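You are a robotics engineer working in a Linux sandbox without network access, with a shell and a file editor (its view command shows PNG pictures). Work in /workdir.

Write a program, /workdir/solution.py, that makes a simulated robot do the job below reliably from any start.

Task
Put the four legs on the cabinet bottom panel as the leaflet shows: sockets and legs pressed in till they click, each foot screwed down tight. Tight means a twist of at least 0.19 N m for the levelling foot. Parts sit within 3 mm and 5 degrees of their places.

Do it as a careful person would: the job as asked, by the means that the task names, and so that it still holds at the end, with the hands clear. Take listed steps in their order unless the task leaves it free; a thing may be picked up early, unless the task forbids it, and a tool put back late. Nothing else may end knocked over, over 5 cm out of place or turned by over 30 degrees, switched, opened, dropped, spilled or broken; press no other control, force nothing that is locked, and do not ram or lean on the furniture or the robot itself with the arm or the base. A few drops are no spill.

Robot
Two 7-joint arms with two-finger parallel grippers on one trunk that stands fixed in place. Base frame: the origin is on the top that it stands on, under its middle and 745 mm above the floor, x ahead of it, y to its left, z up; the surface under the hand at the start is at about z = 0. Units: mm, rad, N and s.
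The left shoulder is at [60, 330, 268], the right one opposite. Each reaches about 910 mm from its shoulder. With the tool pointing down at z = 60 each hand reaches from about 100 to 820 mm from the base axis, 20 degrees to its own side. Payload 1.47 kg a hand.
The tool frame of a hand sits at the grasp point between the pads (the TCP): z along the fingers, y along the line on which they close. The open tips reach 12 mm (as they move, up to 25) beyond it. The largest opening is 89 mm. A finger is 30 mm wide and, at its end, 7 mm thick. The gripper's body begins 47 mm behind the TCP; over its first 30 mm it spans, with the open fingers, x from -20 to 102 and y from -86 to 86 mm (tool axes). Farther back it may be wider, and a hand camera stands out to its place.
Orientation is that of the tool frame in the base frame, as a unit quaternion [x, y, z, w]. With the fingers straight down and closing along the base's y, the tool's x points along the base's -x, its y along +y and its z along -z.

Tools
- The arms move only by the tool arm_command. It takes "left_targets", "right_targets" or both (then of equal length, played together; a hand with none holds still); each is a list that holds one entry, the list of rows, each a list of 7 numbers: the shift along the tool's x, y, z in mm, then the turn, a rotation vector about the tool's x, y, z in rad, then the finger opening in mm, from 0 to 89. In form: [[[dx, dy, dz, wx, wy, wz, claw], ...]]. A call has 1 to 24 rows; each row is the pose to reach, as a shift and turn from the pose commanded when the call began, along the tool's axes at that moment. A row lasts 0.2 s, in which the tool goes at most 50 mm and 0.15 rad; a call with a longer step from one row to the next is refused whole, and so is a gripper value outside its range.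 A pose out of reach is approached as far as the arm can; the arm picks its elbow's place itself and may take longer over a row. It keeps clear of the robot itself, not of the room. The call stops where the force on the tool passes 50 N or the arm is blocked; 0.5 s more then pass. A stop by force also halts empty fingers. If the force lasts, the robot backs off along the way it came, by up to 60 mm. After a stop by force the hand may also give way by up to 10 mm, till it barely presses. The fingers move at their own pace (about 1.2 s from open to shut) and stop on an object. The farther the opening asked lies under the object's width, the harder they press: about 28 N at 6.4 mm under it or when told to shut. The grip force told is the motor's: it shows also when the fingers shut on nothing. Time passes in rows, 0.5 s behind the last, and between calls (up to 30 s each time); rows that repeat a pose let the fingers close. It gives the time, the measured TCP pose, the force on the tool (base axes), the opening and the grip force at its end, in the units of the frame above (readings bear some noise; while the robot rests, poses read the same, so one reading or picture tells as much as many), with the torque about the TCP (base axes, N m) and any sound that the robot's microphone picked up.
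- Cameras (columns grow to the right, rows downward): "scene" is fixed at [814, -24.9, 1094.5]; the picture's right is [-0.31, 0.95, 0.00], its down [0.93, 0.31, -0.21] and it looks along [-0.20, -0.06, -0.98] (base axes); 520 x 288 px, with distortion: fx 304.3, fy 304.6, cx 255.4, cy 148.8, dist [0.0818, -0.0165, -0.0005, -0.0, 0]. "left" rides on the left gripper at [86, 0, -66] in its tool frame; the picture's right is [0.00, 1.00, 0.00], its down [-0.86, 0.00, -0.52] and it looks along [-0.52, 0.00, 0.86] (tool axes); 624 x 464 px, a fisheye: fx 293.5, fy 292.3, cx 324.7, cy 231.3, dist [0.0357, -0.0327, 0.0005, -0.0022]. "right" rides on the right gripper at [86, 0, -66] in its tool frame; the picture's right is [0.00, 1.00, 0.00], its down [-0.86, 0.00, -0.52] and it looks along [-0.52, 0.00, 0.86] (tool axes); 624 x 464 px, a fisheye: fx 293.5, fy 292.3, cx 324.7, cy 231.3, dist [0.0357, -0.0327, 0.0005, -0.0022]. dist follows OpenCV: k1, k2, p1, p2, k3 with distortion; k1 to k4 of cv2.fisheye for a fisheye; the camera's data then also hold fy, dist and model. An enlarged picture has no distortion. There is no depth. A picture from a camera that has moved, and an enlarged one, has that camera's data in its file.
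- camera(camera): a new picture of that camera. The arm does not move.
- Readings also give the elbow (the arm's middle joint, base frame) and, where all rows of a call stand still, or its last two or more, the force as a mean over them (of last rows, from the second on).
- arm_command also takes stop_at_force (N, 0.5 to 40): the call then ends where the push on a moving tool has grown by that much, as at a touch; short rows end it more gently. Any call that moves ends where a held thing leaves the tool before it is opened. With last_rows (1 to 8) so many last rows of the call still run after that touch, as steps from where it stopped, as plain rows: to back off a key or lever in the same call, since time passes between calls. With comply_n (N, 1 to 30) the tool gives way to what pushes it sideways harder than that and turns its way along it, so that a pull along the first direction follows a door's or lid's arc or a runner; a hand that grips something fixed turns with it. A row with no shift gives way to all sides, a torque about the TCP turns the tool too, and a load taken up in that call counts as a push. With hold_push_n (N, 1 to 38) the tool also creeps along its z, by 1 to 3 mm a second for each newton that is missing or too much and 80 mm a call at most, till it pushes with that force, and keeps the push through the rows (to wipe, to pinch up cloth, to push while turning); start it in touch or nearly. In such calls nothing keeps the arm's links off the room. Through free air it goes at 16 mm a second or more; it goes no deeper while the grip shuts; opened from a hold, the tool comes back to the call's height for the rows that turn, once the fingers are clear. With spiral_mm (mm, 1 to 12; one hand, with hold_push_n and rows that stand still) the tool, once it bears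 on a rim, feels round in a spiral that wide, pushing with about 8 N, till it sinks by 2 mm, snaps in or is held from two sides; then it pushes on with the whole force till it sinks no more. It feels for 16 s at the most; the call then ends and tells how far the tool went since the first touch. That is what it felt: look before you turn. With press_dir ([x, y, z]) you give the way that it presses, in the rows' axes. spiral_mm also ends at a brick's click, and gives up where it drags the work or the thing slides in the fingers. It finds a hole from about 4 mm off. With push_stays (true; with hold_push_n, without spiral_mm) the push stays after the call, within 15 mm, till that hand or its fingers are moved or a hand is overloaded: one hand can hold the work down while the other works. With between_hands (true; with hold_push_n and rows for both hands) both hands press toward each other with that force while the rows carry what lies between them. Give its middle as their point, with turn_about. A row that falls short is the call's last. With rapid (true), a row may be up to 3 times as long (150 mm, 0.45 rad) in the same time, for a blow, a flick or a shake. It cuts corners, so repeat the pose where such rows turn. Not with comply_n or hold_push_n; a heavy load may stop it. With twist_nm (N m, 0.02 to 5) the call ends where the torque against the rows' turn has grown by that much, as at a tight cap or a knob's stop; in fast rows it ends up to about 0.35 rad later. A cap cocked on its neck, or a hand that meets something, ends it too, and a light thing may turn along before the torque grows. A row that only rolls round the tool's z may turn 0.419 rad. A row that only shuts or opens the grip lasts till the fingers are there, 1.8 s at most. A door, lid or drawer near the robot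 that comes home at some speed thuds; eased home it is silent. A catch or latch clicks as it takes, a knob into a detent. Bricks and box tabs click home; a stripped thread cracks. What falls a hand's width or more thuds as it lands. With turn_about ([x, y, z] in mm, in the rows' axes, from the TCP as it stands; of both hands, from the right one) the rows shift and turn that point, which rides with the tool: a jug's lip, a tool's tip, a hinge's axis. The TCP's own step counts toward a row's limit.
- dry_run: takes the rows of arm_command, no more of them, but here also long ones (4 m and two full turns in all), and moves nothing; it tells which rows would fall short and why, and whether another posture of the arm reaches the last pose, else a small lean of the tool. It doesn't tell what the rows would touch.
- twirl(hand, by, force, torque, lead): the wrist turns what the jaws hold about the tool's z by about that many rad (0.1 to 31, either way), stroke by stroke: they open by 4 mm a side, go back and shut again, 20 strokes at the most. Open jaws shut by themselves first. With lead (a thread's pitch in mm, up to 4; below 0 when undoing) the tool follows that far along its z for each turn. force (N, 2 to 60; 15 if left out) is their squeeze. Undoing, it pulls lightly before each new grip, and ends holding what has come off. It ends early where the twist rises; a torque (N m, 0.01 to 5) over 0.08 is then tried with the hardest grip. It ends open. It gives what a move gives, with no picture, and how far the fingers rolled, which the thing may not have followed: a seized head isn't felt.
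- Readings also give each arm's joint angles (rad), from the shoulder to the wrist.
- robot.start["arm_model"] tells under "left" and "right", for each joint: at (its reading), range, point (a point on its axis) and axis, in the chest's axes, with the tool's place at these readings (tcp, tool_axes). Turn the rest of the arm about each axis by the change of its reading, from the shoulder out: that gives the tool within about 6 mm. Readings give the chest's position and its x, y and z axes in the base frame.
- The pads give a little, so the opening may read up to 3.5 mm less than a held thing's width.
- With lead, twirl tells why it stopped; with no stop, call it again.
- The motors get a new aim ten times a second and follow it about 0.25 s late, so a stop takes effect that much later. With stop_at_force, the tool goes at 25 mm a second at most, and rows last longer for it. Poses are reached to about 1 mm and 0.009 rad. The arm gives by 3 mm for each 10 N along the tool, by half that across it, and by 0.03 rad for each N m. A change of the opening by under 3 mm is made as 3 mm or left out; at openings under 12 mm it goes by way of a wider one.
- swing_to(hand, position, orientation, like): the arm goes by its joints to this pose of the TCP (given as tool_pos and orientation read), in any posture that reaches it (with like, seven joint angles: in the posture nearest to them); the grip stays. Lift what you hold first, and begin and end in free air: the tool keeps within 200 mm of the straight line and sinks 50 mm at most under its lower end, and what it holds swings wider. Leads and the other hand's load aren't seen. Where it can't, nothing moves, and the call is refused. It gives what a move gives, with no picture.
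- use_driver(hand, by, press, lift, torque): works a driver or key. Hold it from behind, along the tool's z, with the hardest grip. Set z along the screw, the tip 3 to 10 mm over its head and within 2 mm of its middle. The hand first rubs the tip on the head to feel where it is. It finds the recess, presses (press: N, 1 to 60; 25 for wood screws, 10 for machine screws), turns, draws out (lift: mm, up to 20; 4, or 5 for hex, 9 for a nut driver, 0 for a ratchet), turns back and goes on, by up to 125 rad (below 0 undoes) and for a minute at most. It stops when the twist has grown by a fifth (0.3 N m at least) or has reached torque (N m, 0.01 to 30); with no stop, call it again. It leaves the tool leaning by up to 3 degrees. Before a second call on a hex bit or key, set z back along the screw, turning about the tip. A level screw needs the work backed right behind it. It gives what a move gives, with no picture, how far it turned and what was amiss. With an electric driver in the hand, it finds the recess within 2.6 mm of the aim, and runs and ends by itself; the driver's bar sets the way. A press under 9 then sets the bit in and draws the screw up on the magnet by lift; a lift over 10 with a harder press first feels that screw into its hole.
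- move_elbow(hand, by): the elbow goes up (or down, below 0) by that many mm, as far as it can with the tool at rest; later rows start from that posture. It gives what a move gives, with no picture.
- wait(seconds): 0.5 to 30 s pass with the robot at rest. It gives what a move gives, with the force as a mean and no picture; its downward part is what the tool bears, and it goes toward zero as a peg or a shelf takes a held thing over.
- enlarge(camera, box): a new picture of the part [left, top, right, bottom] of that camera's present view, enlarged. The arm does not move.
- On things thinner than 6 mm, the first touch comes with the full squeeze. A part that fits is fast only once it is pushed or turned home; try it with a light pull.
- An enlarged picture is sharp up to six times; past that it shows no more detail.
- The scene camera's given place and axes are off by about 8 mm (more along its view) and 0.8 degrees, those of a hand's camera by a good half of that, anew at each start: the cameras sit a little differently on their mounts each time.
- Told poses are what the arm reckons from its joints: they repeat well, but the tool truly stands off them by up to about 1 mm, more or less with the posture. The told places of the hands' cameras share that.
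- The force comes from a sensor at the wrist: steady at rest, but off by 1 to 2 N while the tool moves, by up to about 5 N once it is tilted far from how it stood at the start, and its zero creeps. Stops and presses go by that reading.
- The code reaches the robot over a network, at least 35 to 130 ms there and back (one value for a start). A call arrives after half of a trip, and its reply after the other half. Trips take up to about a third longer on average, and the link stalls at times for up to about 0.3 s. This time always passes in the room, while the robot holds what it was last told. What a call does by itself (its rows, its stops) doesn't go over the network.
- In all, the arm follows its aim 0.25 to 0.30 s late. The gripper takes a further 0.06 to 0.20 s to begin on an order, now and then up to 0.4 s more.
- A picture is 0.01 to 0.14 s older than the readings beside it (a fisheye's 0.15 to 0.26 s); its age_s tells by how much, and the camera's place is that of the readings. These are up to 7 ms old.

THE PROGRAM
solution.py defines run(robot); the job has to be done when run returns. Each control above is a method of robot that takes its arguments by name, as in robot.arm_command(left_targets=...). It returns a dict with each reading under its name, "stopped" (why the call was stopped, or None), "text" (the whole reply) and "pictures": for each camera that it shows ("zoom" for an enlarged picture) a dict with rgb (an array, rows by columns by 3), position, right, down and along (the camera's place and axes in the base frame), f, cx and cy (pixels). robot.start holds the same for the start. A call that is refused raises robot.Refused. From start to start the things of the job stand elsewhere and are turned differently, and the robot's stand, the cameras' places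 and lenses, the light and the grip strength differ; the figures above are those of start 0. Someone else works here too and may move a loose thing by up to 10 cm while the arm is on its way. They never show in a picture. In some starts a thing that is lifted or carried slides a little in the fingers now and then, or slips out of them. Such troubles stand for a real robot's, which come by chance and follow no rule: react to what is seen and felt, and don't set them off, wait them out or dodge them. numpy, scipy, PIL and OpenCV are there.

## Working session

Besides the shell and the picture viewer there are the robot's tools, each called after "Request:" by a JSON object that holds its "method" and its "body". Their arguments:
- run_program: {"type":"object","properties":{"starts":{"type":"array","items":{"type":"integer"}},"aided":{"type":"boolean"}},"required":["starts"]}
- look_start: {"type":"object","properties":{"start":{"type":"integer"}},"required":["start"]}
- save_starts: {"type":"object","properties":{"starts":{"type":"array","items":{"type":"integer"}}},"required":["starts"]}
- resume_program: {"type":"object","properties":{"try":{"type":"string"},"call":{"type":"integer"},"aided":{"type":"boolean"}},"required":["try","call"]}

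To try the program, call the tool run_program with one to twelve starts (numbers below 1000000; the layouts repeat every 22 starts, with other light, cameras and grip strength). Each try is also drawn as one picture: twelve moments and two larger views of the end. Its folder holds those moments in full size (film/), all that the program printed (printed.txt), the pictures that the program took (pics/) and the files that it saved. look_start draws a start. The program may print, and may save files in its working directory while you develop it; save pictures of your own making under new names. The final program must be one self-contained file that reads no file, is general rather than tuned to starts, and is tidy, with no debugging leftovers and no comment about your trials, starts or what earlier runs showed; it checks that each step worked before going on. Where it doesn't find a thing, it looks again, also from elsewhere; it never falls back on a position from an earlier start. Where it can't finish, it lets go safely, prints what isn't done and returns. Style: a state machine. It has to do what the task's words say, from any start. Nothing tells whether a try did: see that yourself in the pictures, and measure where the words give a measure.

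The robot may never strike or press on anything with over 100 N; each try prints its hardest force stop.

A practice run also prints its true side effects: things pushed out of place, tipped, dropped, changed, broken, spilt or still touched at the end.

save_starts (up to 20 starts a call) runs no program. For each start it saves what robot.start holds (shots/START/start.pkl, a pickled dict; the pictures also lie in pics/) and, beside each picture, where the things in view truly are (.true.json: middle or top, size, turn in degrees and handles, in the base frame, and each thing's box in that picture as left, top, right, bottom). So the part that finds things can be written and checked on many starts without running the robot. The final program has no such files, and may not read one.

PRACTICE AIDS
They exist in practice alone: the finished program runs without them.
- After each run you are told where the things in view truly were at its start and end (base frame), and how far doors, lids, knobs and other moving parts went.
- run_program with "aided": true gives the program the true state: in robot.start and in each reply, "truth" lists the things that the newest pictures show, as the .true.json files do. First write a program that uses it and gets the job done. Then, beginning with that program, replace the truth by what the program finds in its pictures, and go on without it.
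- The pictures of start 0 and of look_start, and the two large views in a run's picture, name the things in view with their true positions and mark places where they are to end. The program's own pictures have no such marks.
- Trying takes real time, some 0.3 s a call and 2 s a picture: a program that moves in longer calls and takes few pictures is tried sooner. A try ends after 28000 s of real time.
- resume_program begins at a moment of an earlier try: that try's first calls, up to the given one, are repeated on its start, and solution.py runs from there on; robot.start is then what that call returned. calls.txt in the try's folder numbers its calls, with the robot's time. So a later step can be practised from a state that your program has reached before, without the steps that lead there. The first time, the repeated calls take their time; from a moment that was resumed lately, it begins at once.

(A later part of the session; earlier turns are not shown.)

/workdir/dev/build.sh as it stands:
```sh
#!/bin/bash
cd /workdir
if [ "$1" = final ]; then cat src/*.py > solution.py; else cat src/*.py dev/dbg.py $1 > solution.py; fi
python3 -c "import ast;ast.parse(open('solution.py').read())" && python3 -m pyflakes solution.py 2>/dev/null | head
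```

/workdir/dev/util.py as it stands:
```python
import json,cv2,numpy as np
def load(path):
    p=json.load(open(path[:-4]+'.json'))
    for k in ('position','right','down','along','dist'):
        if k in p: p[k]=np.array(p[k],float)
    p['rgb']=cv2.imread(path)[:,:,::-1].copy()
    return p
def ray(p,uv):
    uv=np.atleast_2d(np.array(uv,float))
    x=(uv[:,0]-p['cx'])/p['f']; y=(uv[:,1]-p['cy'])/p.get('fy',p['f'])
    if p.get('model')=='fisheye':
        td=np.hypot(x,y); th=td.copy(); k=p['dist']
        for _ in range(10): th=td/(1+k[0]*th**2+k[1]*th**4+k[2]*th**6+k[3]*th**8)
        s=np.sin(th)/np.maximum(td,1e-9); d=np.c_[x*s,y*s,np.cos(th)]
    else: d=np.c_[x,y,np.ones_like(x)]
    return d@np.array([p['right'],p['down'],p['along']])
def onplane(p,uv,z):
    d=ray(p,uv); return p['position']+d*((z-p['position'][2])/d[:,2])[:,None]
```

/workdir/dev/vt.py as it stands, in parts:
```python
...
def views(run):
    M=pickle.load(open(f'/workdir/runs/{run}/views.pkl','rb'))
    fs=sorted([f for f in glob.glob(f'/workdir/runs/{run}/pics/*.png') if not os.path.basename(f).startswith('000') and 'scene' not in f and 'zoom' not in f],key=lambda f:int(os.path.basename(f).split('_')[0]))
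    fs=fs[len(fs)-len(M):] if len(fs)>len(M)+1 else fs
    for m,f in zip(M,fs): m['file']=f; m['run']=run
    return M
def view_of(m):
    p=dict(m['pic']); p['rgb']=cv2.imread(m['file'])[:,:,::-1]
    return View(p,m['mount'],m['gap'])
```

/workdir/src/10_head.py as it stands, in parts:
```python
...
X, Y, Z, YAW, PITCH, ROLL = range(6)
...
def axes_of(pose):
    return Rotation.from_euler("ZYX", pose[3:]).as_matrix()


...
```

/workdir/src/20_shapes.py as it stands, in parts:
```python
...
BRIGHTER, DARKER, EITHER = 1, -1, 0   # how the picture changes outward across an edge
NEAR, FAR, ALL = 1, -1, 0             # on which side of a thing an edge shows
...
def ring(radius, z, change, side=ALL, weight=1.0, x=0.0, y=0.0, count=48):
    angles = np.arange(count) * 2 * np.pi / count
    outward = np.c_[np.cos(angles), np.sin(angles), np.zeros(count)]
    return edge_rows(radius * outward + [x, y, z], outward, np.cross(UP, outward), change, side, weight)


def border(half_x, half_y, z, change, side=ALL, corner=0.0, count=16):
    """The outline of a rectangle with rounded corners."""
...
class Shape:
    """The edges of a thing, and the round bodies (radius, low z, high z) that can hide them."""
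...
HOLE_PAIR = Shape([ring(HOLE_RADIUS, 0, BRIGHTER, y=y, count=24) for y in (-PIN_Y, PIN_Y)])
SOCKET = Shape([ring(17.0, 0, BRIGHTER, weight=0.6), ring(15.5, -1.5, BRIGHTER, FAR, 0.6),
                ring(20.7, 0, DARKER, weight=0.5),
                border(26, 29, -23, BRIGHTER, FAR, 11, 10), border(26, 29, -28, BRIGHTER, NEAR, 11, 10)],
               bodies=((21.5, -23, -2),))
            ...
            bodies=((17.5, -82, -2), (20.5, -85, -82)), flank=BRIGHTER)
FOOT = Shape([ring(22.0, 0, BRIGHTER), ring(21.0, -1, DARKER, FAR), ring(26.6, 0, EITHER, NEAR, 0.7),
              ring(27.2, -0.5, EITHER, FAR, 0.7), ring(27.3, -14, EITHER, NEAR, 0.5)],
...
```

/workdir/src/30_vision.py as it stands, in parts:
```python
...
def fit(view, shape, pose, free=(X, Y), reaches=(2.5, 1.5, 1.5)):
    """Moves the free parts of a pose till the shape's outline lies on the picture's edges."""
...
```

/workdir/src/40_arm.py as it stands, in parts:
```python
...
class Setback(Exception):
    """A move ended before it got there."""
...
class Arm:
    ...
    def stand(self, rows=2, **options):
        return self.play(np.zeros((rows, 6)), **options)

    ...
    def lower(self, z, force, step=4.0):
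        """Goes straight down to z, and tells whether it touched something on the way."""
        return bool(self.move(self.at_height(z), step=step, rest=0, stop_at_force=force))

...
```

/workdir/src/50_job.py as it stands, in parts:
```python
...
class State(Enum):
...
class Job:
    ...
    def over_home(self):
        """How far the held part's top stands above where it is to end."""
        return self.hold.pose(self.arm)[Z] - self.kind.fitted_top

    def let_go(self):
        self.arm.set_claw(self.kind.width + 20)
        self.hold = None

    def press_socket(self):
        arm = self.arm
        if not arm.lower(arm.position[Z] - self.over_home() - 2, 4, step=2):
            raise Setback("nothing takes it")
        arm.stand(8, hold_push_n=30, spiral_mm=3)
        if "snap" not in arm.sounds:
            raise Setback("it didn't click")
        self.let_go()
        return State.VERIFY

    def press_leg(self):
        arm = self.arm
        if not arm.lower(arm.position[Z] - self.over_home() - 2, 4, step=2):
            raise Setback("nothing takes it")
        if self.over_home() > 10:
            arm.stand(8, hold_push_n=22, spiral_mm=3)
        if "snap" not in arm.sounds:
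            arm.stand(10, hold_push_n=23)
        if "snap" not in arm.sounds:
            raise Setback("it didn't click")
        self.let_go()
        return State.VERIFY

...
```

View /tmp/m.png

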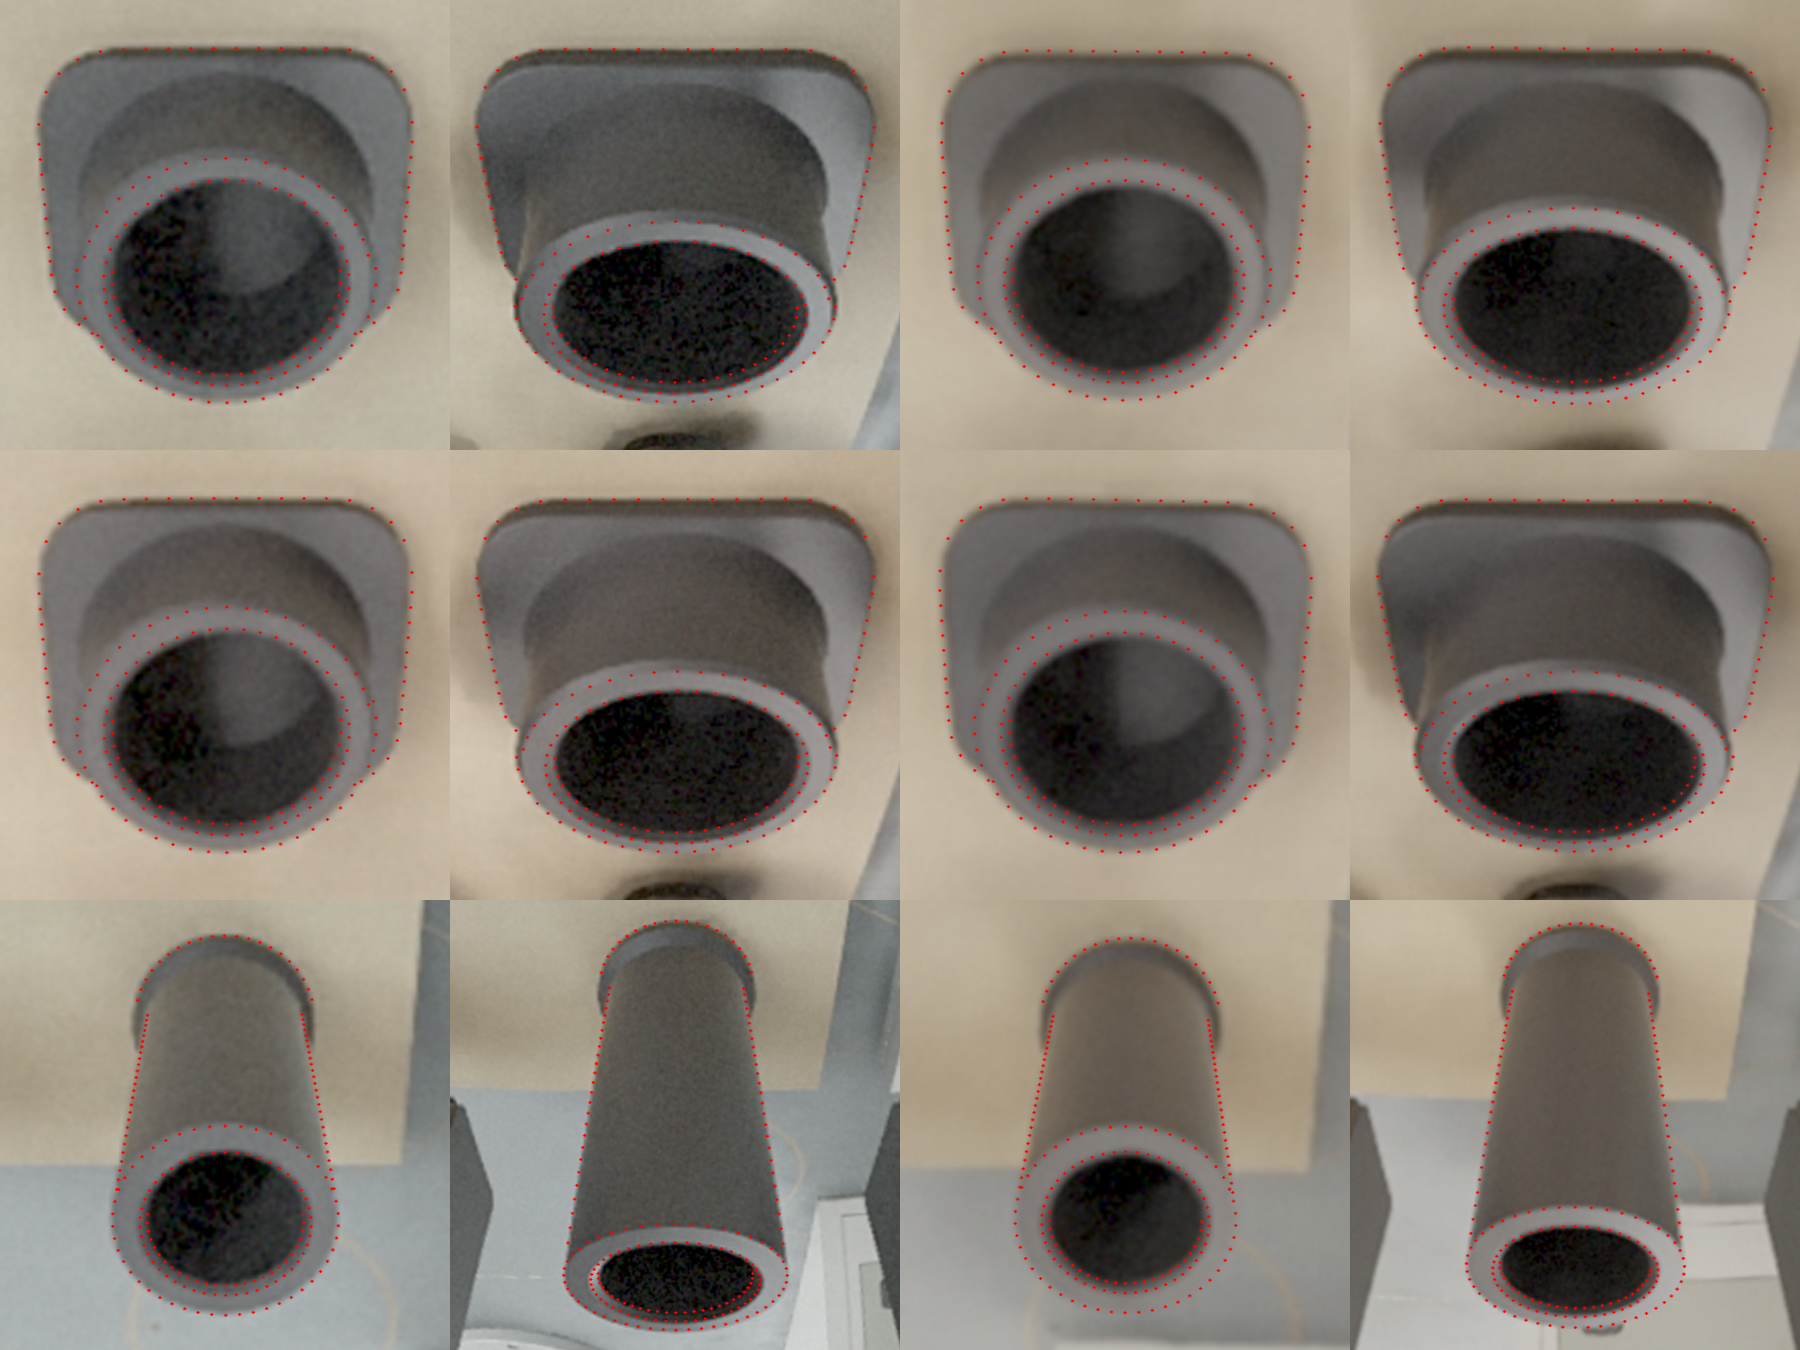

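```bash
cd /workdir; python3 - <<'E'
import re
s=open('src/20_shapes.py').read()
a=s.index('SOCKET = Shape'); b=s.index('FOOT = Shape')
s=s[:a]+'''SOCKET = Shape([ring(17.35, 0, BRIGHTER, weight=0.7), ring(16.25, -1.2, BRIGHTER, FAR, 0.7),
                ring(20.5, 0, DARKER, NEAR), ring(21.3, -0.7, EITHER, FAR, 0.5),
                border(26, 28.9, -23, BRIGHTER, FAR, 13, 10), border(25.6, 29.3, -28, BRIGHTER, NEAR, 13, 10)],
               bodies=((21.5, -23, -2),))
LEG = Shape([ring(17.4, 0, EITHER, weight=1.5), ring(13.2, 0, BRIGHTER, weight=0.6),
             ring(12.2, -1.15, BRIGHTER, FAR, 0.6), ring(20.25, -85, BRIGHTER, NEAR, 0.7)],
            bodies=((17.4, -82, -2), (20.25, -85, -82)), flank=BRIGHTER)
'''+s[b:]
open('src/20_shapes.py','w').write(s)
s=open('src/50_job.py').read()
a=s.index('    def press_socket'); b=s.index('    def press_leg')
s=s[:a]+'''    def press_socket(self):
        arm = self.arm
        if not arm.lower(arm.position[Z] - self.over_home() - 2, 4, step=2):
            raise Setback("nothing takes it")
        arm.stand(5, hold_push_n=10)
        if self.over_home() > 9.5:
            arm.stand(8, hold_push_n=28, spiral_mm=3)
        for push in (28, 37):
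            if "snap" not in arm.sounds and self.over_home() < 9.5:
                arm.stand(7, hold_push_n=push)
        if "snap" not in arm.sounds:
            raise Setback("it didn't click")
        self.let_go()
        return State.VERIFY

'''+s[b:]
open('src/50_job.py','w').write(s)
E
dev/build.sh
cat > /tmp/t6.py <<'E'
exec(open('/workdir/dev/vt.py').read())
M=[m for s in (22,23,24) for m in views(f'032_start{s}')]
for m in M:
    if m['hold'] is None or m['state'] not in('grip','aim'): continue
    shape=SOCKET if 'socket' in m['task'] else LEG
    off,ax=m['hold']; pose=np.r_[m['position']+m['axes']@off,Rotation.from_matrix(m['axes']@ax).as_euler('ZYX')]
    v=view_of(m)
    a=fit(v,shape,pose,(X,Y,YAW) if shape is SOCKET else (X,Y))
    b=fit(v,shape,pose,(X,Y,Z,YAW,PITCH,ROLL) if shape is SOCKET else (X,Y,Z,PITCH,ROLL),(3,2,1.5,1.5))
    L=39 if shape is SOCKET else 105
    tip=lambda q:q[:3]-axes_of(q)[:,2]*L
    print(m['run'][-2:],m['n'],m['state'],m['task'][4:],(a.pose-pose)[:2],'%.2f'%a.share,'|',(b.pose-pose)[:3],np.degrees((b.pose-pose)[3:]),'tip',(tip(b.pose)-tip(pose))[:2],'%.2f'%b.share)
E
python3 /tmp/t6.py
```

```text
22 17 grip far left socket [ 0.18 -0.15] 0.64 | [ 0.92 -0.16  0.75] [-0.03  0.16  0.07] tip [ 0.81 -0.11] 0.84
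22 18 aim far left socket [-0.07 -0.36] 0.63 | [ 0.7  -0.42  0.81] [0.04 0.24 0.19] tip [ 0.53 -0.29] 0.86
22 19 aim far left socket [ 0.14 -0.01] 0.65 | [0.88 0.02 0.79] [-0.03  0.25  0.09] tip [0.71 0.08] 0.90
22 20 aim far left socket [-0.49  0.15] 0.53 | [-1.82  0.13 -1.11] [-0.89  0.82  0.36] tip [-2.37  0.39] 0.62
22 21 aim far left socket [-0.24 -0.02] 0.51 | [-1.67  0.19 -1.23] [-0.48  0.61 -0.01] tip [-2.09  0.19] 0.62
22 25 grip near left socket [-0.29 -0.14] 0.62 | [ 0.63 -0.06  0.88] [-0.15  0.08  0.1 ] tip [0.58 0.01] 0.87
22 26 aim near left socket [ 0.42 -0.08] 0.84 | [ 0.82 -0.1   0.4 ] [-0.05  0.24  0.06] tip [ 0.66 -0.06] 0.85
22 27 aim near left socket [ 0.15 -0.15] 0.82 | [ 0.69 -0.17  0.56] [-0.15  0.2   0.14] tip [ 0.55 -0.08] 0.87
22 28 aim near left socket [-0.03 -0.02] 0.34 | [ 1.12 -0.18  1.14] [0.55 2.28 0.37] tip [-0.43  0.05] 0.87
22 29 aim near left socket [ 0.09 -0.22] 0.33 | [ 1.25 -0.47  1.18] [0.45 2.22 0.29] tip [-0.26 -0.3 ] 0.84
22 34 grip far right socket [ 0.62 -0.01] 0.96 | [ 0.66 -0.03  0.04] [-0.26  0.13  0.16] tip [0.57 0.08] 0.96
22 35 aim far right socket [0.15 0.03] 0.89 | [0.44 0.04 0.3 ] [-0.34  0.09  0.05] tip [0.38 0.07] 0.92
22 36 aim far right socket [ 0.11 -0.12] 0.88 | [ 0.54 -0.14  0.45] [-0.23  0.05  0.05] tip [ 0.51 -0.11] 0.90
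22 40 grip near right socket [ 0.39 -0.08] 0.97 | [ 0.43 -0.08  0.04] [-0.    0.13  0.04] tip [ 0.34 -0.06] 0.96
22 41 aim near right socket [-0.02 -0.34] 0.82 | [-0.13 -0.31 -0.06] [ 0.02 -0.3  -0.17] tip [ 0.07 -0.43] 0.83
22 42 aim near right socket [0.23 0.21] 0.82 | [0.28 0.2  0.05] [-0.26 -0.    0.26] tip [0.28 0.37] 0.82
22 46 grip far left leg [-1.11 -0.26] 0.56 | [ 0.29 -0.44  0.91] [0.   0.1  0.44] tip [0.1  0.38] 0.90
22 47 aim far left leg [-1.16 -0.11] 0.47 | [ 0.42 -0.31  1.09] [0.   0.27 0.39] tip [-0.08  0.4 ] 0.88
22 48 aim far left leg [-1.25 -0.37] 0.47 | [ 0.4  -0.57  1.14] [0.   0.34 0.37] tip [-0.23  0.1 ] 0.84
22 52 grip near left leg [-0.51 -0.52] 0.62 | [ 0.69 -0.61  0.85] [0.   0.13 0.31] tip [ 0.45 -0.03] 0.88
22 53 aim near left leg [-0.35 -0.33] 0.48 | [ 1.11 -0.48  1.06] [0.   0.24 0.31] tip [0.67 0.08] 0.87
22 54 aim near left leg [-0.35 -0.05] 0.51 | [ 0.94 -0.26  0.86] [0.   0.34 0.33] tip [0.32 0.34] 0.83
22 58 grip far right leg [ 0.04 -0.18] 0.80 | [ 0.51 -0.16  0.36] [ 0.    0.18 -0.06] tip [ 0.18 -0.29] 0.79
22 59 aim far right leg [-0.56 -0.06] 0.79 | [ 0.02 -0.1   0.44] [ 0.    0.11 -0.02] tip [-0.19 -0.14] 0.81
22 60 aim far right leg [-0.17  0.02] 0.83 | [ 0.45 -0.05  0.45] [0.   0.12 0.07] tip [0.23 0.08] 0.81
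23 17 grip far left socket [0.66 0.2 ] 0.84 | [ 0.48  0.19 -0.2 ] [-0.26 -0.06  0.11] tip [0.52 0.26] 0.84
23 18 aim far left socket [0.59 0.12] 0.87 | [ 0.06  0.11 -0.58] [-0.25  0.05 -0.05] tip [0.02 0.08] 0.88
23 19 aim far left socket [ 0.89 -0.53] 0.79 | [ 0.19 -0.52 -0.84] [-0.37 -0.12 -0.05] tip [ 0.27 -0.55] 0.88
23 23 grip near left socket [ 0.71 -0.02] 0.83 | [ 0.42 -0.04 -0.31] [ 0.11 -0.04  0.06] tip [0.45 0.  ] 0.83
23 24 aim near left socket [ 0.06 -0.17] 0.84 | [ 0.02 -0.18 -0.05] [0.03 0.07 0.1 ] tip [-0.03 -0.12] 0.84
23 25 aim near left socket [ 0.09 -0.19] 0.83 | [ 0.24 -0.19  0.17] [ 0.22 -0.04 -0.05] tip [ 0.27 -0.22] 0.83
23 30 grip far right socket [ 0.39 -0.26] 0.97 | [ 0.61 -0.25  0.26] [ 0.16 -0.2   0.04] tip [ 0.74 -0.22] 0.96
23 31 aim far right socket [ 0.67 -0.35] 0.94 | [ 0.41 -0.37 -0.29] [-0.21 -0.18  0.  ] tip [ 0.53 -0.37] 0.94
23 32 aim far right socket [ 0.65 -0.42] 0.94 | [ 0.68 -0.42  0.05] [ 0.   -0.18  0.06] tip [ 0.8  -0.38] 0.94
23 36 grip near right socket [-0.69 -0.42] 0.99 | [-0.36 -0.4   0.37] [-0.37 -0.2   0.08] tip [-0.23 -0.34] 0.99
23 37 aim near right socket [-0.89 -0.21] 0.89 | [-0.69 -0.21  0.24] [-0.69 -0.07  0.15] tip [-0.64 -0.1 ] 0.91
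23 38 aim near right socket [-0.85 -0.48] 0.92 | [-0.58 -0.48  0.31] [-0.71 -0.12  0.16] tip [-0.5  -0.37] 0.94
23 42 grip far left leg [-0.14 -0.08] 0.81 | [ 0.31 -0.13  0.34] [0.   0.14 0.14] tip [0.04 0.12] 0.84
23 43 aim far left leg [0.02 0.06] 0.85 | [0.14 0.03 0.08] [0.   0.23 0.13] tip [-0.28  0.27] 0.84
23 44 aim far left leg [-0.27 -0.17] 0.83 | [ 0.16 -0.23  0.34] [0.   0.22 0.2 ] tip [-0.24  0.13] 0.83
23 48 grip near left leg [-0.99 -0.06] 0.84 | [-0.34 -0.01  0.47] [ 0.    0.16 -0.02] tip [-0.62 -0.07] 0.87
23 49 aim near left leg [-0.58  0.23] 0.85 | [-0.06  0.22  0.37] [0.   0.13 0.02] tip [-0.29  0.26] 0.86
23 50 aim near left leg [-0.77 -0.09] 0.82 | [-0.16 -0.04  0.44] [ 0.    0.22 -0.13] tip [-0.56 -0.29] 0.83
23 54 grip far right leg [-0.39 -0.36] 0.77 | [ 0.26 -0.47  0.5 ] [0.   0.06 0.29] tip [0.13 0.05] 0.88
23 55 aim far right leg [-1.18 -0.49] 0.57 | [ 0.26 -0.67  1.18] [0.   0.12 0.27] tip [ 0.03 -0.18] 0.86
23 56 aim far right leg [-0.61 -0.4 ] 0.66 | [ 0.32 -0.56  0.71] [0.   0.09 0.24] tip [ 0.15 -0.11] 0.79
24 17 grip far left socket [0.69 0.3 ] 0.83 | [0.81 0.3  0.13] [-0.04  0.    0.02] tip [0.81 0.32] 0.82
24 18 aim far left socket [0.35 0.22] 0.85 | [0.39 0.23 0.04] [ 0.03  0.06 -0.03] tip [0.35 0.21] 0.85
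24 19 aim far left socket [0.22 0.35] 0.83 | [0.53 0.36 0.28] [-0.15  0.05 -0.13] tip [0.49 0.28] 0.84
24 20 aim far left socket [0.17 0.3 ] 0.50 | [-1.64 -0.27 -1.48] [4.31 0.55 0.27] tip [-2.02 -0.11] 0.59
24 21 aim far left socket [0.15 0.51] 0.49 | [-0.86 -0.16 -0.52] [ 5.41  1.21 -1.67] tip [-1.54 -1.37] 0.56
24 25 grip near left socket [0.3  0.52] 0.81 | [0.57 0.52 0.26] [ 0.18 -0.03  0.04] tip [0.59 0.55] 0.80
24 26 aim near left socket [-0.03  0.57] 0.85 | [0.35 0.57 0.37] [ 0.06  0.07 -0.04] tip [0.31 0.55] 0.84
24 27 aim near left socket [-0.27  0.4 ] 0.85 | [0.16 0.42 0.42] [ 0.25  0.11 -0.02] tip [0.09 0.41] 0.84
24 32 grip far right socket [ 0.24 -0.28] 0.96 | [ 0.5  -0.27  0.3 ] [-0.1  -0.02  0.07] tip [ 0.52 -0.22] 0.95
24 33 aim far right socket [ 0.25 -0.11] 0.91 | [ 0.22 -0.11 -0.04] [-0.35  0.17  0.08] tip [ 0.11 -0.05] 0.91
24 34 aim far right socket [-0.44 -0.46] 0.94 | [ 0.05 -0.44  0.51] [-0.2   0.04  0.05] tip [ 0.02 -0.41] 0.94
24 35 aim far right socket [-0.04 -0.18] 0.42 | [ 0.25 -0.23  1.04] [-1.32  2.45 -0.13] tip [-1.42 -0.28] 0.91
24 36 aim far right socket [ 0.13 -0.34] 0.46 | [ 0.31 -0.43  0.95] [-1.15  2.42 -0.24] tip [-1.34 -0.56] 0.91
24 40 grip near right socket [-0.04 -0.63] 0.96 | [ 0.48 -0.62  0.59] [0.28 0.01 0.12] tip [ 0.47 -0.54] 0.98
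24 41 aim near right socket [-0.01 -0.16] 0.79 | [ 0.43 -0.2   0.52] [ 0.03 -0.05  0.27] tip [ 0.47 -0.02] 0.80
24 42 aim near right socket [-0.02 -0.53] 0.74 | [ 0.17 -0.53  0.22] [0.   0.01 0.06] tip [ 0.16 -0.48] 0.73
24 43 aim near right socket [-1.69 -0.06] 0.60 | [-0.28  0.62  0.8 ] [ 1.5   0.85 -2.66] tip [-0.81 -1.2 ] 0.65
24 44 aim near right socket [ 0.97 -0.24] 0.30 | [-2.19  0.31 -2.73] [-6.61  1.79 -2.6 ] tip [-3.59 -1.34] 0.34
24 45 aim near right socket [-0.25  0.16] 0.24 | [-0.73  0.41 -0.7 ] [ 2.26  0.1  -3.82] tip [-0.71 -2.17] 0.25
24 46 aim near right socket [0.22 0.03] 0.30 | [0.29 0.08 0.47] [ 0.76 -1.08 -1.63] tip [ 1.12 -0.96] 0.35
24 47 aim near right socket [-0.33  0.01] 0.23 | [-1.9  -0.17 -2.44] [-1.   -3.27 -1.63] tip [ 0.38 -1.18] 0.32
24 48 aim near right socket [-0.54 -0.27] 0.35 | [2.58 0.26 2.81] [ 0.72 -2.17 -1.01] tip [ 4.11 -0.29] 0.37
24 49 aim near right socket [-0.58 -0.12] 0.41 | [2.68 0.55 2.53] [ 1.11 -1.05 -2.15] tip [ 3.53 -0.84] 0.45
```

Request:
{"method": "run_program", "body": {"starts": [26,27,28,29,30,31], "aided": true}}

```text
start 26: the program ran to its end; ended at 732 s after 520 calls; force stops 1, the hardest at 50 N; side effects: none; picture: runs/033_start26/film.png
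truly, at the start (base frame, mm): leg socket middle [580.0, -471.0, 31.0], turned 90.0 degrees; cabinet leg middle [390.0, -471.0, 59.0], turned 90.0 degrees; levelling foot middle [485.0, -471.0, 27.0], turned 90.0 degrees; leg socket middle [580.0, -379.0, 31.0], turned 90.0 degrees; cabinet leg middle [390.0, -379.0, 59.0], turned 90.0 degrees; levelling foot middle [485.0, -379.0, 27.0], turned 90.0 degrees; leg socket middle [573.0, 243.0, 31.0], turned 91.0 degrees; cabinet leg middle [383.0, 240.0, 59.0], turned 91.0 degrees; levelling foot middle [478.0, 241.0, 27.0], turned 91.0 degrees; leg socket middle [572.0, 335.0, 31.0], turned 91.0 degrees; cabinet leg middle [382.0, 332.0, 59.0], turned 91.0 degrees; levelling foot middle [477.0, 333.0, 27.0], turned 91.0 degrees; leg holder middle [485.0, -425.0, 11.0], turned 90.0 degrees; leg holder middle [477.0, 287.0, 11.0], turned 91.0 degrees; cabinet bottom panel middle [485.0, -75.0, 9.0], turned 90.0 degrees; cabinet base leaflet middle [192.0, -38.0, 133.0], turned 87.0 degrees
truly, at the end (base frame, mm): leg socket middle [410.0, -231.0, 27.0], turned 90.0 degrees; cabinet leg middle [410.0, -231.0, 79.0], turned 90.0 degrees; levelling foot middle [410.0, -231.0, 129.0], turned 99.0 degrees; leg socket middle [570.0, -229.0, 27.0], turned 90.0 degrees; cabinet leg middle [570.0, -230.0, 79.0], turned 90.0 degrees; levelling foot middle [570.0, -230.0, 129.0], turned 98.0 degrees; leg socket middle [567.0, 110.0, 27.0], turned 90.0 degrees; cabinet leg middle [567.0, 110.0, 79.0], turned 91.0 degrees; levelling foot middle [567.0, 110.0, 129.0], turned 96.0 degrees; leg socket middle [407.0, 109.0, 27.0], turned 90.0 degrees; cabinet leg middle [407.0, 109.0, 79.0], turned 91.0 degrees; levelling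 foot middle [407.0, 109.0, 129.0], turned 102.0 degrees; leg holder middle [477.0, 287.0, 11.0], turned 91.0 degrees; leg holder middle [485.0, -425.0, 11.0], turned 90.0 degrees
truly, parts that move: vice handle turns from 0 (shut) to 4900 (open) degrees: 0 at the start, 0 to 0 on the way, 0 at the end
  in press_socket # 71
At the far left socket: it didn't click
  in recover # 72
At the far left socket: stopped in row 1 (left hand): the force on the tool passed its limit at 50 N (the readings are from after the stop); the commanded pose is now the measured one
heard pop aim the far left socket # 75
calls 520 looks 108

start 27: the program ran to its end; ended at 497 s after 389 calls; force stops 0; side effects: none; picture: runs/033_start27/film.png
truly, at the start (base frame, mm): leg socket middle [580.0, -471.0, 31.0], turned 90.0 degrees; cabinet leg middle [390.0, -471.0, 59.0], turned 90.0 degrees; levelling foot middle [485.0, -471.0, 27.0], turned 90.0 degrees; leg socket middle [580.0, -379.0, 31.0], turned 90.0 degrees; cabinet leg middle [390.0, -379.0, 59.0], turned 90.0 degrees; levelling foot middle [485.0, -379.0, 27.0], turned 90.0 degrees; leg socket middle [556.0, 238.0, 31.0], turned 87.0 degrees; cabinet leg middle [366.0, 248.0, 59.0], turned 87.0 degrees; levelling foot middle [461.0, 243.0, 27.0], turned 87.0 degrees; leg socket middle [560.0, 330.0, 31.0], turned 87.0 degrees; cabinet leg middle [371.0, 340.0, 59.0], turned 87.0 degrees; levelling foot middle [465.0, 335.0, 27.0], turned 87.0 degrees; leg holder middle [485.0, -425.0, 11.0], turned 90.0 degrees; leg holder middle [463.0, 289.0, 11.0], turned 87.0 degrees; cabinet bottom panel middle [485.0, -75.0, 9.0], turned 90.0 degrees; cabinet base leaflet middle [189.0, -37.0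, 133.0], turned 91.0 degrees
truly, at the end (base frame, mm): leg socket middle [405.0, -245.0, 27.0], turned 90.0 degrees; cabinet leg middle [405.0, -245.0, 79.0], turned 90.0 degrees; levelling foot middle [485.0, -471.0, 27.0], turned 90.0 degrees; leg socket middle [565.0, -245.0, 27.0], turned 90.0 degrees; cabinet leg middle [565.0, -245.0, 79.0], turned 90.0 degrees; levelling foot middle [485.0, -379.0, 27.0], turned 90.0 degrees; leg socket middle [565.0, 95.0, 27.0], turned 90.0 degrees; cabinet leg middle [565.0, 95.0, 79.0], turned 90.0 degrees; levelling foot middle [565.0, 95.0, 129.0], turned 93.0 degrees; leg socket middle [405.0, 94.0, 27.0], turned 90.0 degrees; cabinet leg middle [405.0, 94.0, 79.0], turned 45.0 degrees; levelling foot middle [405.0, 94.0, 129.0], turned 67.0 degrees; leg holder middle [485.0, -425.0, 11.0], turned 90.0 degrees; leg holder middle [463.0, 289.0, 11.0], turned 87.0 degrees
truly, parts that move: vice handle turns from 0 (shut) to 4900 (open) degrees: 0 at the start, 0 to 0 on the way, 0 at the end
heard pop tighten the near left foot # 367
  in tighten # 383
At the near left foot: it isn't tight
Not done: the near left foot, the far right foot, the near right foot
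calls 389 looks 84

start 28: the program ran to its end; ended at 424 s after 322 calls; force stops 0; side effects: none; picture: runs/033_start28/film.png
truly, at the start (base frame, mm): leg socket middle [589.0, -478.0, 31.0], turned 96.0 degrees; cabinet leg middle [400.0, -496.0, 59.0], turned 96.0 degrees; levelling foot middle [494.0, -487.0, 27.0], turned 96.0 degrees; leg socket middle [580.0, -386.0, 31.0], turned 96.0 degrees; cabinet leg middle [391.0, -405.0, 59.0], turned 96.0 degrees; levelling foot middle [485.0, -396.0, 27.0], turned 96.0 degrees; leg socket middle [577.0, 233.0, 31.0], turned 87.0 degrees; cabinet leg middle [387.0, 244.0, 59.0], turned 87.0 degrees; levelling foot middle [482.0, 238.0, 27.0], turned 87.0 degrees; leg socket middle [582.0, 325.0, 31.0], turned 87.0 degrees; cabinet leg middle [392.0, 336.0, 59.0], turned 87.0 degrees; levelling foot middle [487.0, 330.0, 27.0], turned 87.0 degrees; leg holder middle [485.0, 284.0, 11.0], turned 87.0 degrees; cabinet bottom panel middle [485.0, -75.0, 9.0], turned 90.0 degrees; leg holder middle [490.0, -441.0, 11.0], turned 96.0 degrees; cabinet base leaflet middle [193.0, -24.0, 133.0], turned 81.0 degrees
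truly, at the end (base frame, mm): leg socket middle [405.0, -253.0, 27.0], turned 90.0 degrees; cabinet leg middle [405.0, -253.0, 79.0], turned 89.0 degrees; levelling foot middle [494.0, -487.0, 27.0], turned 96.0 degrees; leg socket middle [565.0, -251.0, 27.0], turned 90.0 degrees; cabinet leg middle [565.0, -251.0, 79.0], turned 90.0 degrees; levelling foot middle [485.0, -396.0, 27.0], turned 96.0 degrees; leg socket middle [562.0, 88.0, 27.0], turned 90.0 degrees; cabinet leg middle [562.0, 88.0, 79.0], turned 49.0 degrees; levelling foot middle [562.0, 88.0, 129.0], turned 67.0 degrees; leg socket middle [402.0, 87.0, 27.0], turned 90.0 degrees; cabinet leg middle [402.0, 87.0, 79.0], turned 90.0 degrees; levelling foot middle [487.0, 330.0, 27.0], turned 87.0 degrees; leg holder middle [484.0, 284.0, 11.0], turned 87.0 degrees; leg holder middle [490.0, -441.0, 11.0], turned 96.0 degrees
truly, parts that move: vice handle turns from 0 (shut) to 4900 (open) degrees: 0 at the start, 0 to 0 on the way, 0 at the end
heard pop tighten the far left foot # 302
  in tighten # 316
At the far left foot: it isn't tight
Not done: the far left foot, the near left foot, the far right foot, the near right foot
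calls 322 looks 73

start 29: the program ran to its end; ended at 753 s after 531 calls; force stops 0; side effects: none; picture: runs/033_start29/film.png
truly, at the start (base frame, mm): leg socket middle [587.0, -473.0, 31.0], turned 91.0 degrees; cabinet leg middle [397.0, -476.0, 59.0], turned 91.0 degrees; levelling foot middle [492.0, -475.0, 27.0], turned 91.0 degrees; leg socket middle [585.0, -381.0, 31.0], turned 91.0 degrees; cabinet leg middle [395.0, -384.0, 59.0], turned 91.0 degrees; levelling foot middle [490.0, -383.0, 27.0], turned 91.0 degrees; leg socket middle [569.0, 237.0, 31.0], turned 89.0 degrees; cabinet leg middle [379.0, 242.0, 59.0], turned 89.0 degrees; levelling foot middle [474.0, 240.0, 27.0], turned 89.0 degrees; leg socket middle [571.0, 329.0, 31.0], turned 89.0 degrees; cabinet leg middle [381.0, 334.0, 59.0], turned 89.0 degrees; levelling foot middle [476.0, 331.0, 27.0], turned 89.0 degrees; leg holder middle [475.0, 286.0, 11.0], turned 89.0 degrees; cabinet bottom panel middle [485.0, -75.0, 9.0], turned 90.0 degrees; cabinet base leaflet middle [182.0, -46.0, 133.0], turned 92.0 degrees; leg holder middle [491.0, -429.0, 11.0], turned 91.0 degrees
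truly, at the end (base frame, mm): leg socket middle [405.0, -244.0, 27.0], turned 90.0 degrees; cabinet leg middle [405.0, -245.0, 79.0], turned 44.0 degrees; levelling foot middle [405.0, -245.0, 129.0], turned 70.0 degrees; leg socket middle [565.0, -244.0, 27.0], turned 90.0 degrees; cabinet leg middle [565.0, -244.0, 79.0], turned 90.0 degrees; levelling foot middle [565.0, -244.0, 129.0], turned 100.0 degrees; leg socket middle [563.0, 96.0, 27.0], turned 90.0 degrees; cabinet leg middle [563.0, 96.0, 79.0], turned 89.0 degrees; levelling foot middle [563.0, 96.0, 129.0], turned 95.0 degrees; leg socket middle [403.0, 95.0, 27.0], turned 90.0 degrees; cabinet leg middle [403.0, 95.0, 79.0], turned 53.0 degrees; levelling foot middle [403.0, 95.0, 129.0], turned 58.0 degrees; leg holder middle [491.0, -429.0, 11.0], turned 91.0 degrees; leg holder middle [475.0, 286.0, 11.0], turned 89.0 degrees
truly, parts that move: vice handle turns from 0 (shut) to 4900 (open) degrees: 0 at the start, 0 to 0 on the way, 0 at the end
  in press_socket # 75
At the far left socket: it didn't click
  in set_foot # 466
At the near right foot: its stud doesn't go in
heard pop tighten the near right foot # 509
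  in tighten # 525
At the near right foot: it isn't tight
Not done: the near right foot
calls 531 looks 102

start 30: the program ran to its end; ended at 713 s after 510 calls; force stops 1, the hardest at 50 N; side effects: none; picture: runs/033_start30/film.png
truly, at the start (base frame, mm): leg socket middle [582.0, -595.0, 31.0], turned 84.0 degrees; cabinet leg middle [393.0, -575.0, 59.0], turned 84.0 degrees; levelling foot middle [487.0, -585.0, 27.0], turned 84.0 degrees; leg socket middle [591.0, -504.0, 31.0], turned 84.0 degrees; cabinet leg middle [403.0, -484.0, 59.0], turned 84.0 degrees; levelling foot middle [497.0, -494.0, 27.0], turned 84.0 degrees; leg socket middle [578.0, 134.0, 31.0], turned 86.0 degrees; cabinet leg middle [388.0, 148.0, 59.0], turned 86.0 degrees; levelling foot middle [483.0, 141.0, 27.0], turned 86.0 degrees; leg socket middle [584.0, 226.0, 31.0], turned 86.0 degrees; cabinet leg middle [395.0, 239.0, 59.0], turned 86.0 degrees; levelling foot middle [489.0, 233.0, 27.0], turned 86.0 degrees; cabinet base leaflet middle [196.0, -52.0, 133.0], turned 89.0 degrees; leg holder middle [486.0, 187.0, 11.0], turned 86.0 degrees; cabinet bottom panel middle [485.0, -175.0, 9.0], turned 90.0 degrees; leg holder middle [492.0, -540.0, 11.0], turned 84.0 degrees
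truly, at the end (base frame, mm): leg socket middle [404.0, -351.0, 27.0], turned 90.0 degrees; cabinet leg middle [404.0, -351.0, 79.0], turned 45.0 degrees; levelling foot middle [404.0, -351.0, 129.0], turned 62.0 degrees; leg socket middle [564.0, -351.0, 27.0], turned 90.0 degrees; cabinet leg middle [564.0, -351.0, 79.0], turned 90.0 degrees; levelling foot middle [564.0, -351.0, 129.0], turned 95.0 degrees; leg socket middle [564.0, -11.0, 27.0], turned 90.0 degrees; cabinet leg middle [564.0, -11.0, 79.0], turned 90.0 degrees; levelling foot middle [564.0, -11.0, 129.0], turned 93.0 degrees; leg socket middle [404.0, -11.0, 27.0], turned 90.0 degrees; cabinet leg middle [404.0, -11.0, 79.0], turned 90.0 degrees; levelling foot middle [404.0, -11.0, 129.0], turned 96.0 degrees; leg holder middle [492.0, -540.0, 11.0], turned 84.0 degrees; leg holder middle [486.0, 187.0, 11.0], turned 86.0 degrees; cabinet base leaflet middle [200.0, -54.0, 133.0], turned 90.0 degrees
  in set_foot # 379
At the far right foot: its stud doesn't go in
heard pop tighten the near right foot # 488
  in tighten # 504
At the near right foot: it isn't tight
Not done: the near right foot
calls 510 looks 102

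start 31: the program ran to its end; ended at 78 s after 68 calls; force stops 0; side effects: none; picture: runs/033_start31/film.png
truly, at the start (base frame, mm): leg socket middle [580.0, -471.0, 31.0], turned 90.0 degrees; cabinet leg middle [390.0, -471.0, 59.0], turned 90.0 degrees; levelling foot middle [485.0, -471.0, 27.0], turned 90.0 degrees; leg socket middle [580.0, -379.0, 31.0], turned 90.0 degrees; cabinet leg middle [390.0, -379.0, 59.0], turned 90.0 degrees; levelling foot middle [485.0, -379.0, 27.0], turned 90.0 degrees; leg socket middle [585.0, 235.0, 31.0], turned 89.0 degrees; cabinet leg middle [395.0, 238.0, 59.0], turned 89.0 degrees; levelling foot middle [490.0, 237.0, 27.0], turned 89.0 degrees; leg socket middle [586.0, 327.0, 31.0], turned 89.0 degrees; cabinet leg middle [396.0, 330.0, 59.0], turned 89.0 degrees; levelling foot middle [491.0, 329.0, 27.0], turned 89.0 degrees; leg holder middle [490.0, 283.0, 11.0], turned 89.0 degrees; cabinet base leaflet middle [183.0, -50.0, 133.0], turned 87.0 degrees; cabinet bottom panel middle [485.0, -75.0, 9.0], turned 90.0 degrees; leg holder middle [485.0, -425.0, 11.0], turned 90.0 degrees
truly, at the end (base frame, mm): leg socket middle [580.0, -471.0, 31.0], turned 90.0 degrees; cabinet leg middle [390.0, -471.0, 59.0], turned 90.0 degrees; levelling foot middle [485.0, -471.0, 27.0], turned 90.0 degrees; leg socket middle [580.0, -379.0, 31.0], turned 90.0 degrees; cabinet leg middle [390.0, -379.0, 59.0], turned 90.0 degrees; levelling foot middle [485.0, -379.0, 27.0], turned 90.0 degrees; leg socket middle [564.0, 92.0, 38.0], turned 122.0 degrees; cabinet leg middle [395.0, 238.0, 59.0], turned 89.0 degrees; levelling foot middle [490.0, 237.0, 27.0], turned 89.0 degrees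; leg socket middle [586.0, 327.0, 31.0], turned 89.0 degrees; cabinet leg middle [396.0, 330.0, 59.0], turned 89.0 degrees; levelling foot middle [491.0, 329.0, 27.0], turned 89.0 degrees; leg holder middle [485.0, -425.0, 11.0], turned 90.0 degrees; leg holder middle [490.0, 283.0, 11.0], turned 89.0 degrees
heard thud aim the far left socket # 63
  in aim # 63
At the far left socket: stopped in row 5 (left hand): the held thing left the tool; the commanded pose is now the measured one
Not done: the far left socket, the near left socket, the far right socket, the near right socket, the far left leg, the near left leg, the far right leg, the near right leg, the far left foot, the near left foot, the far right foot, the near right foot
calls 68 looks 20
```

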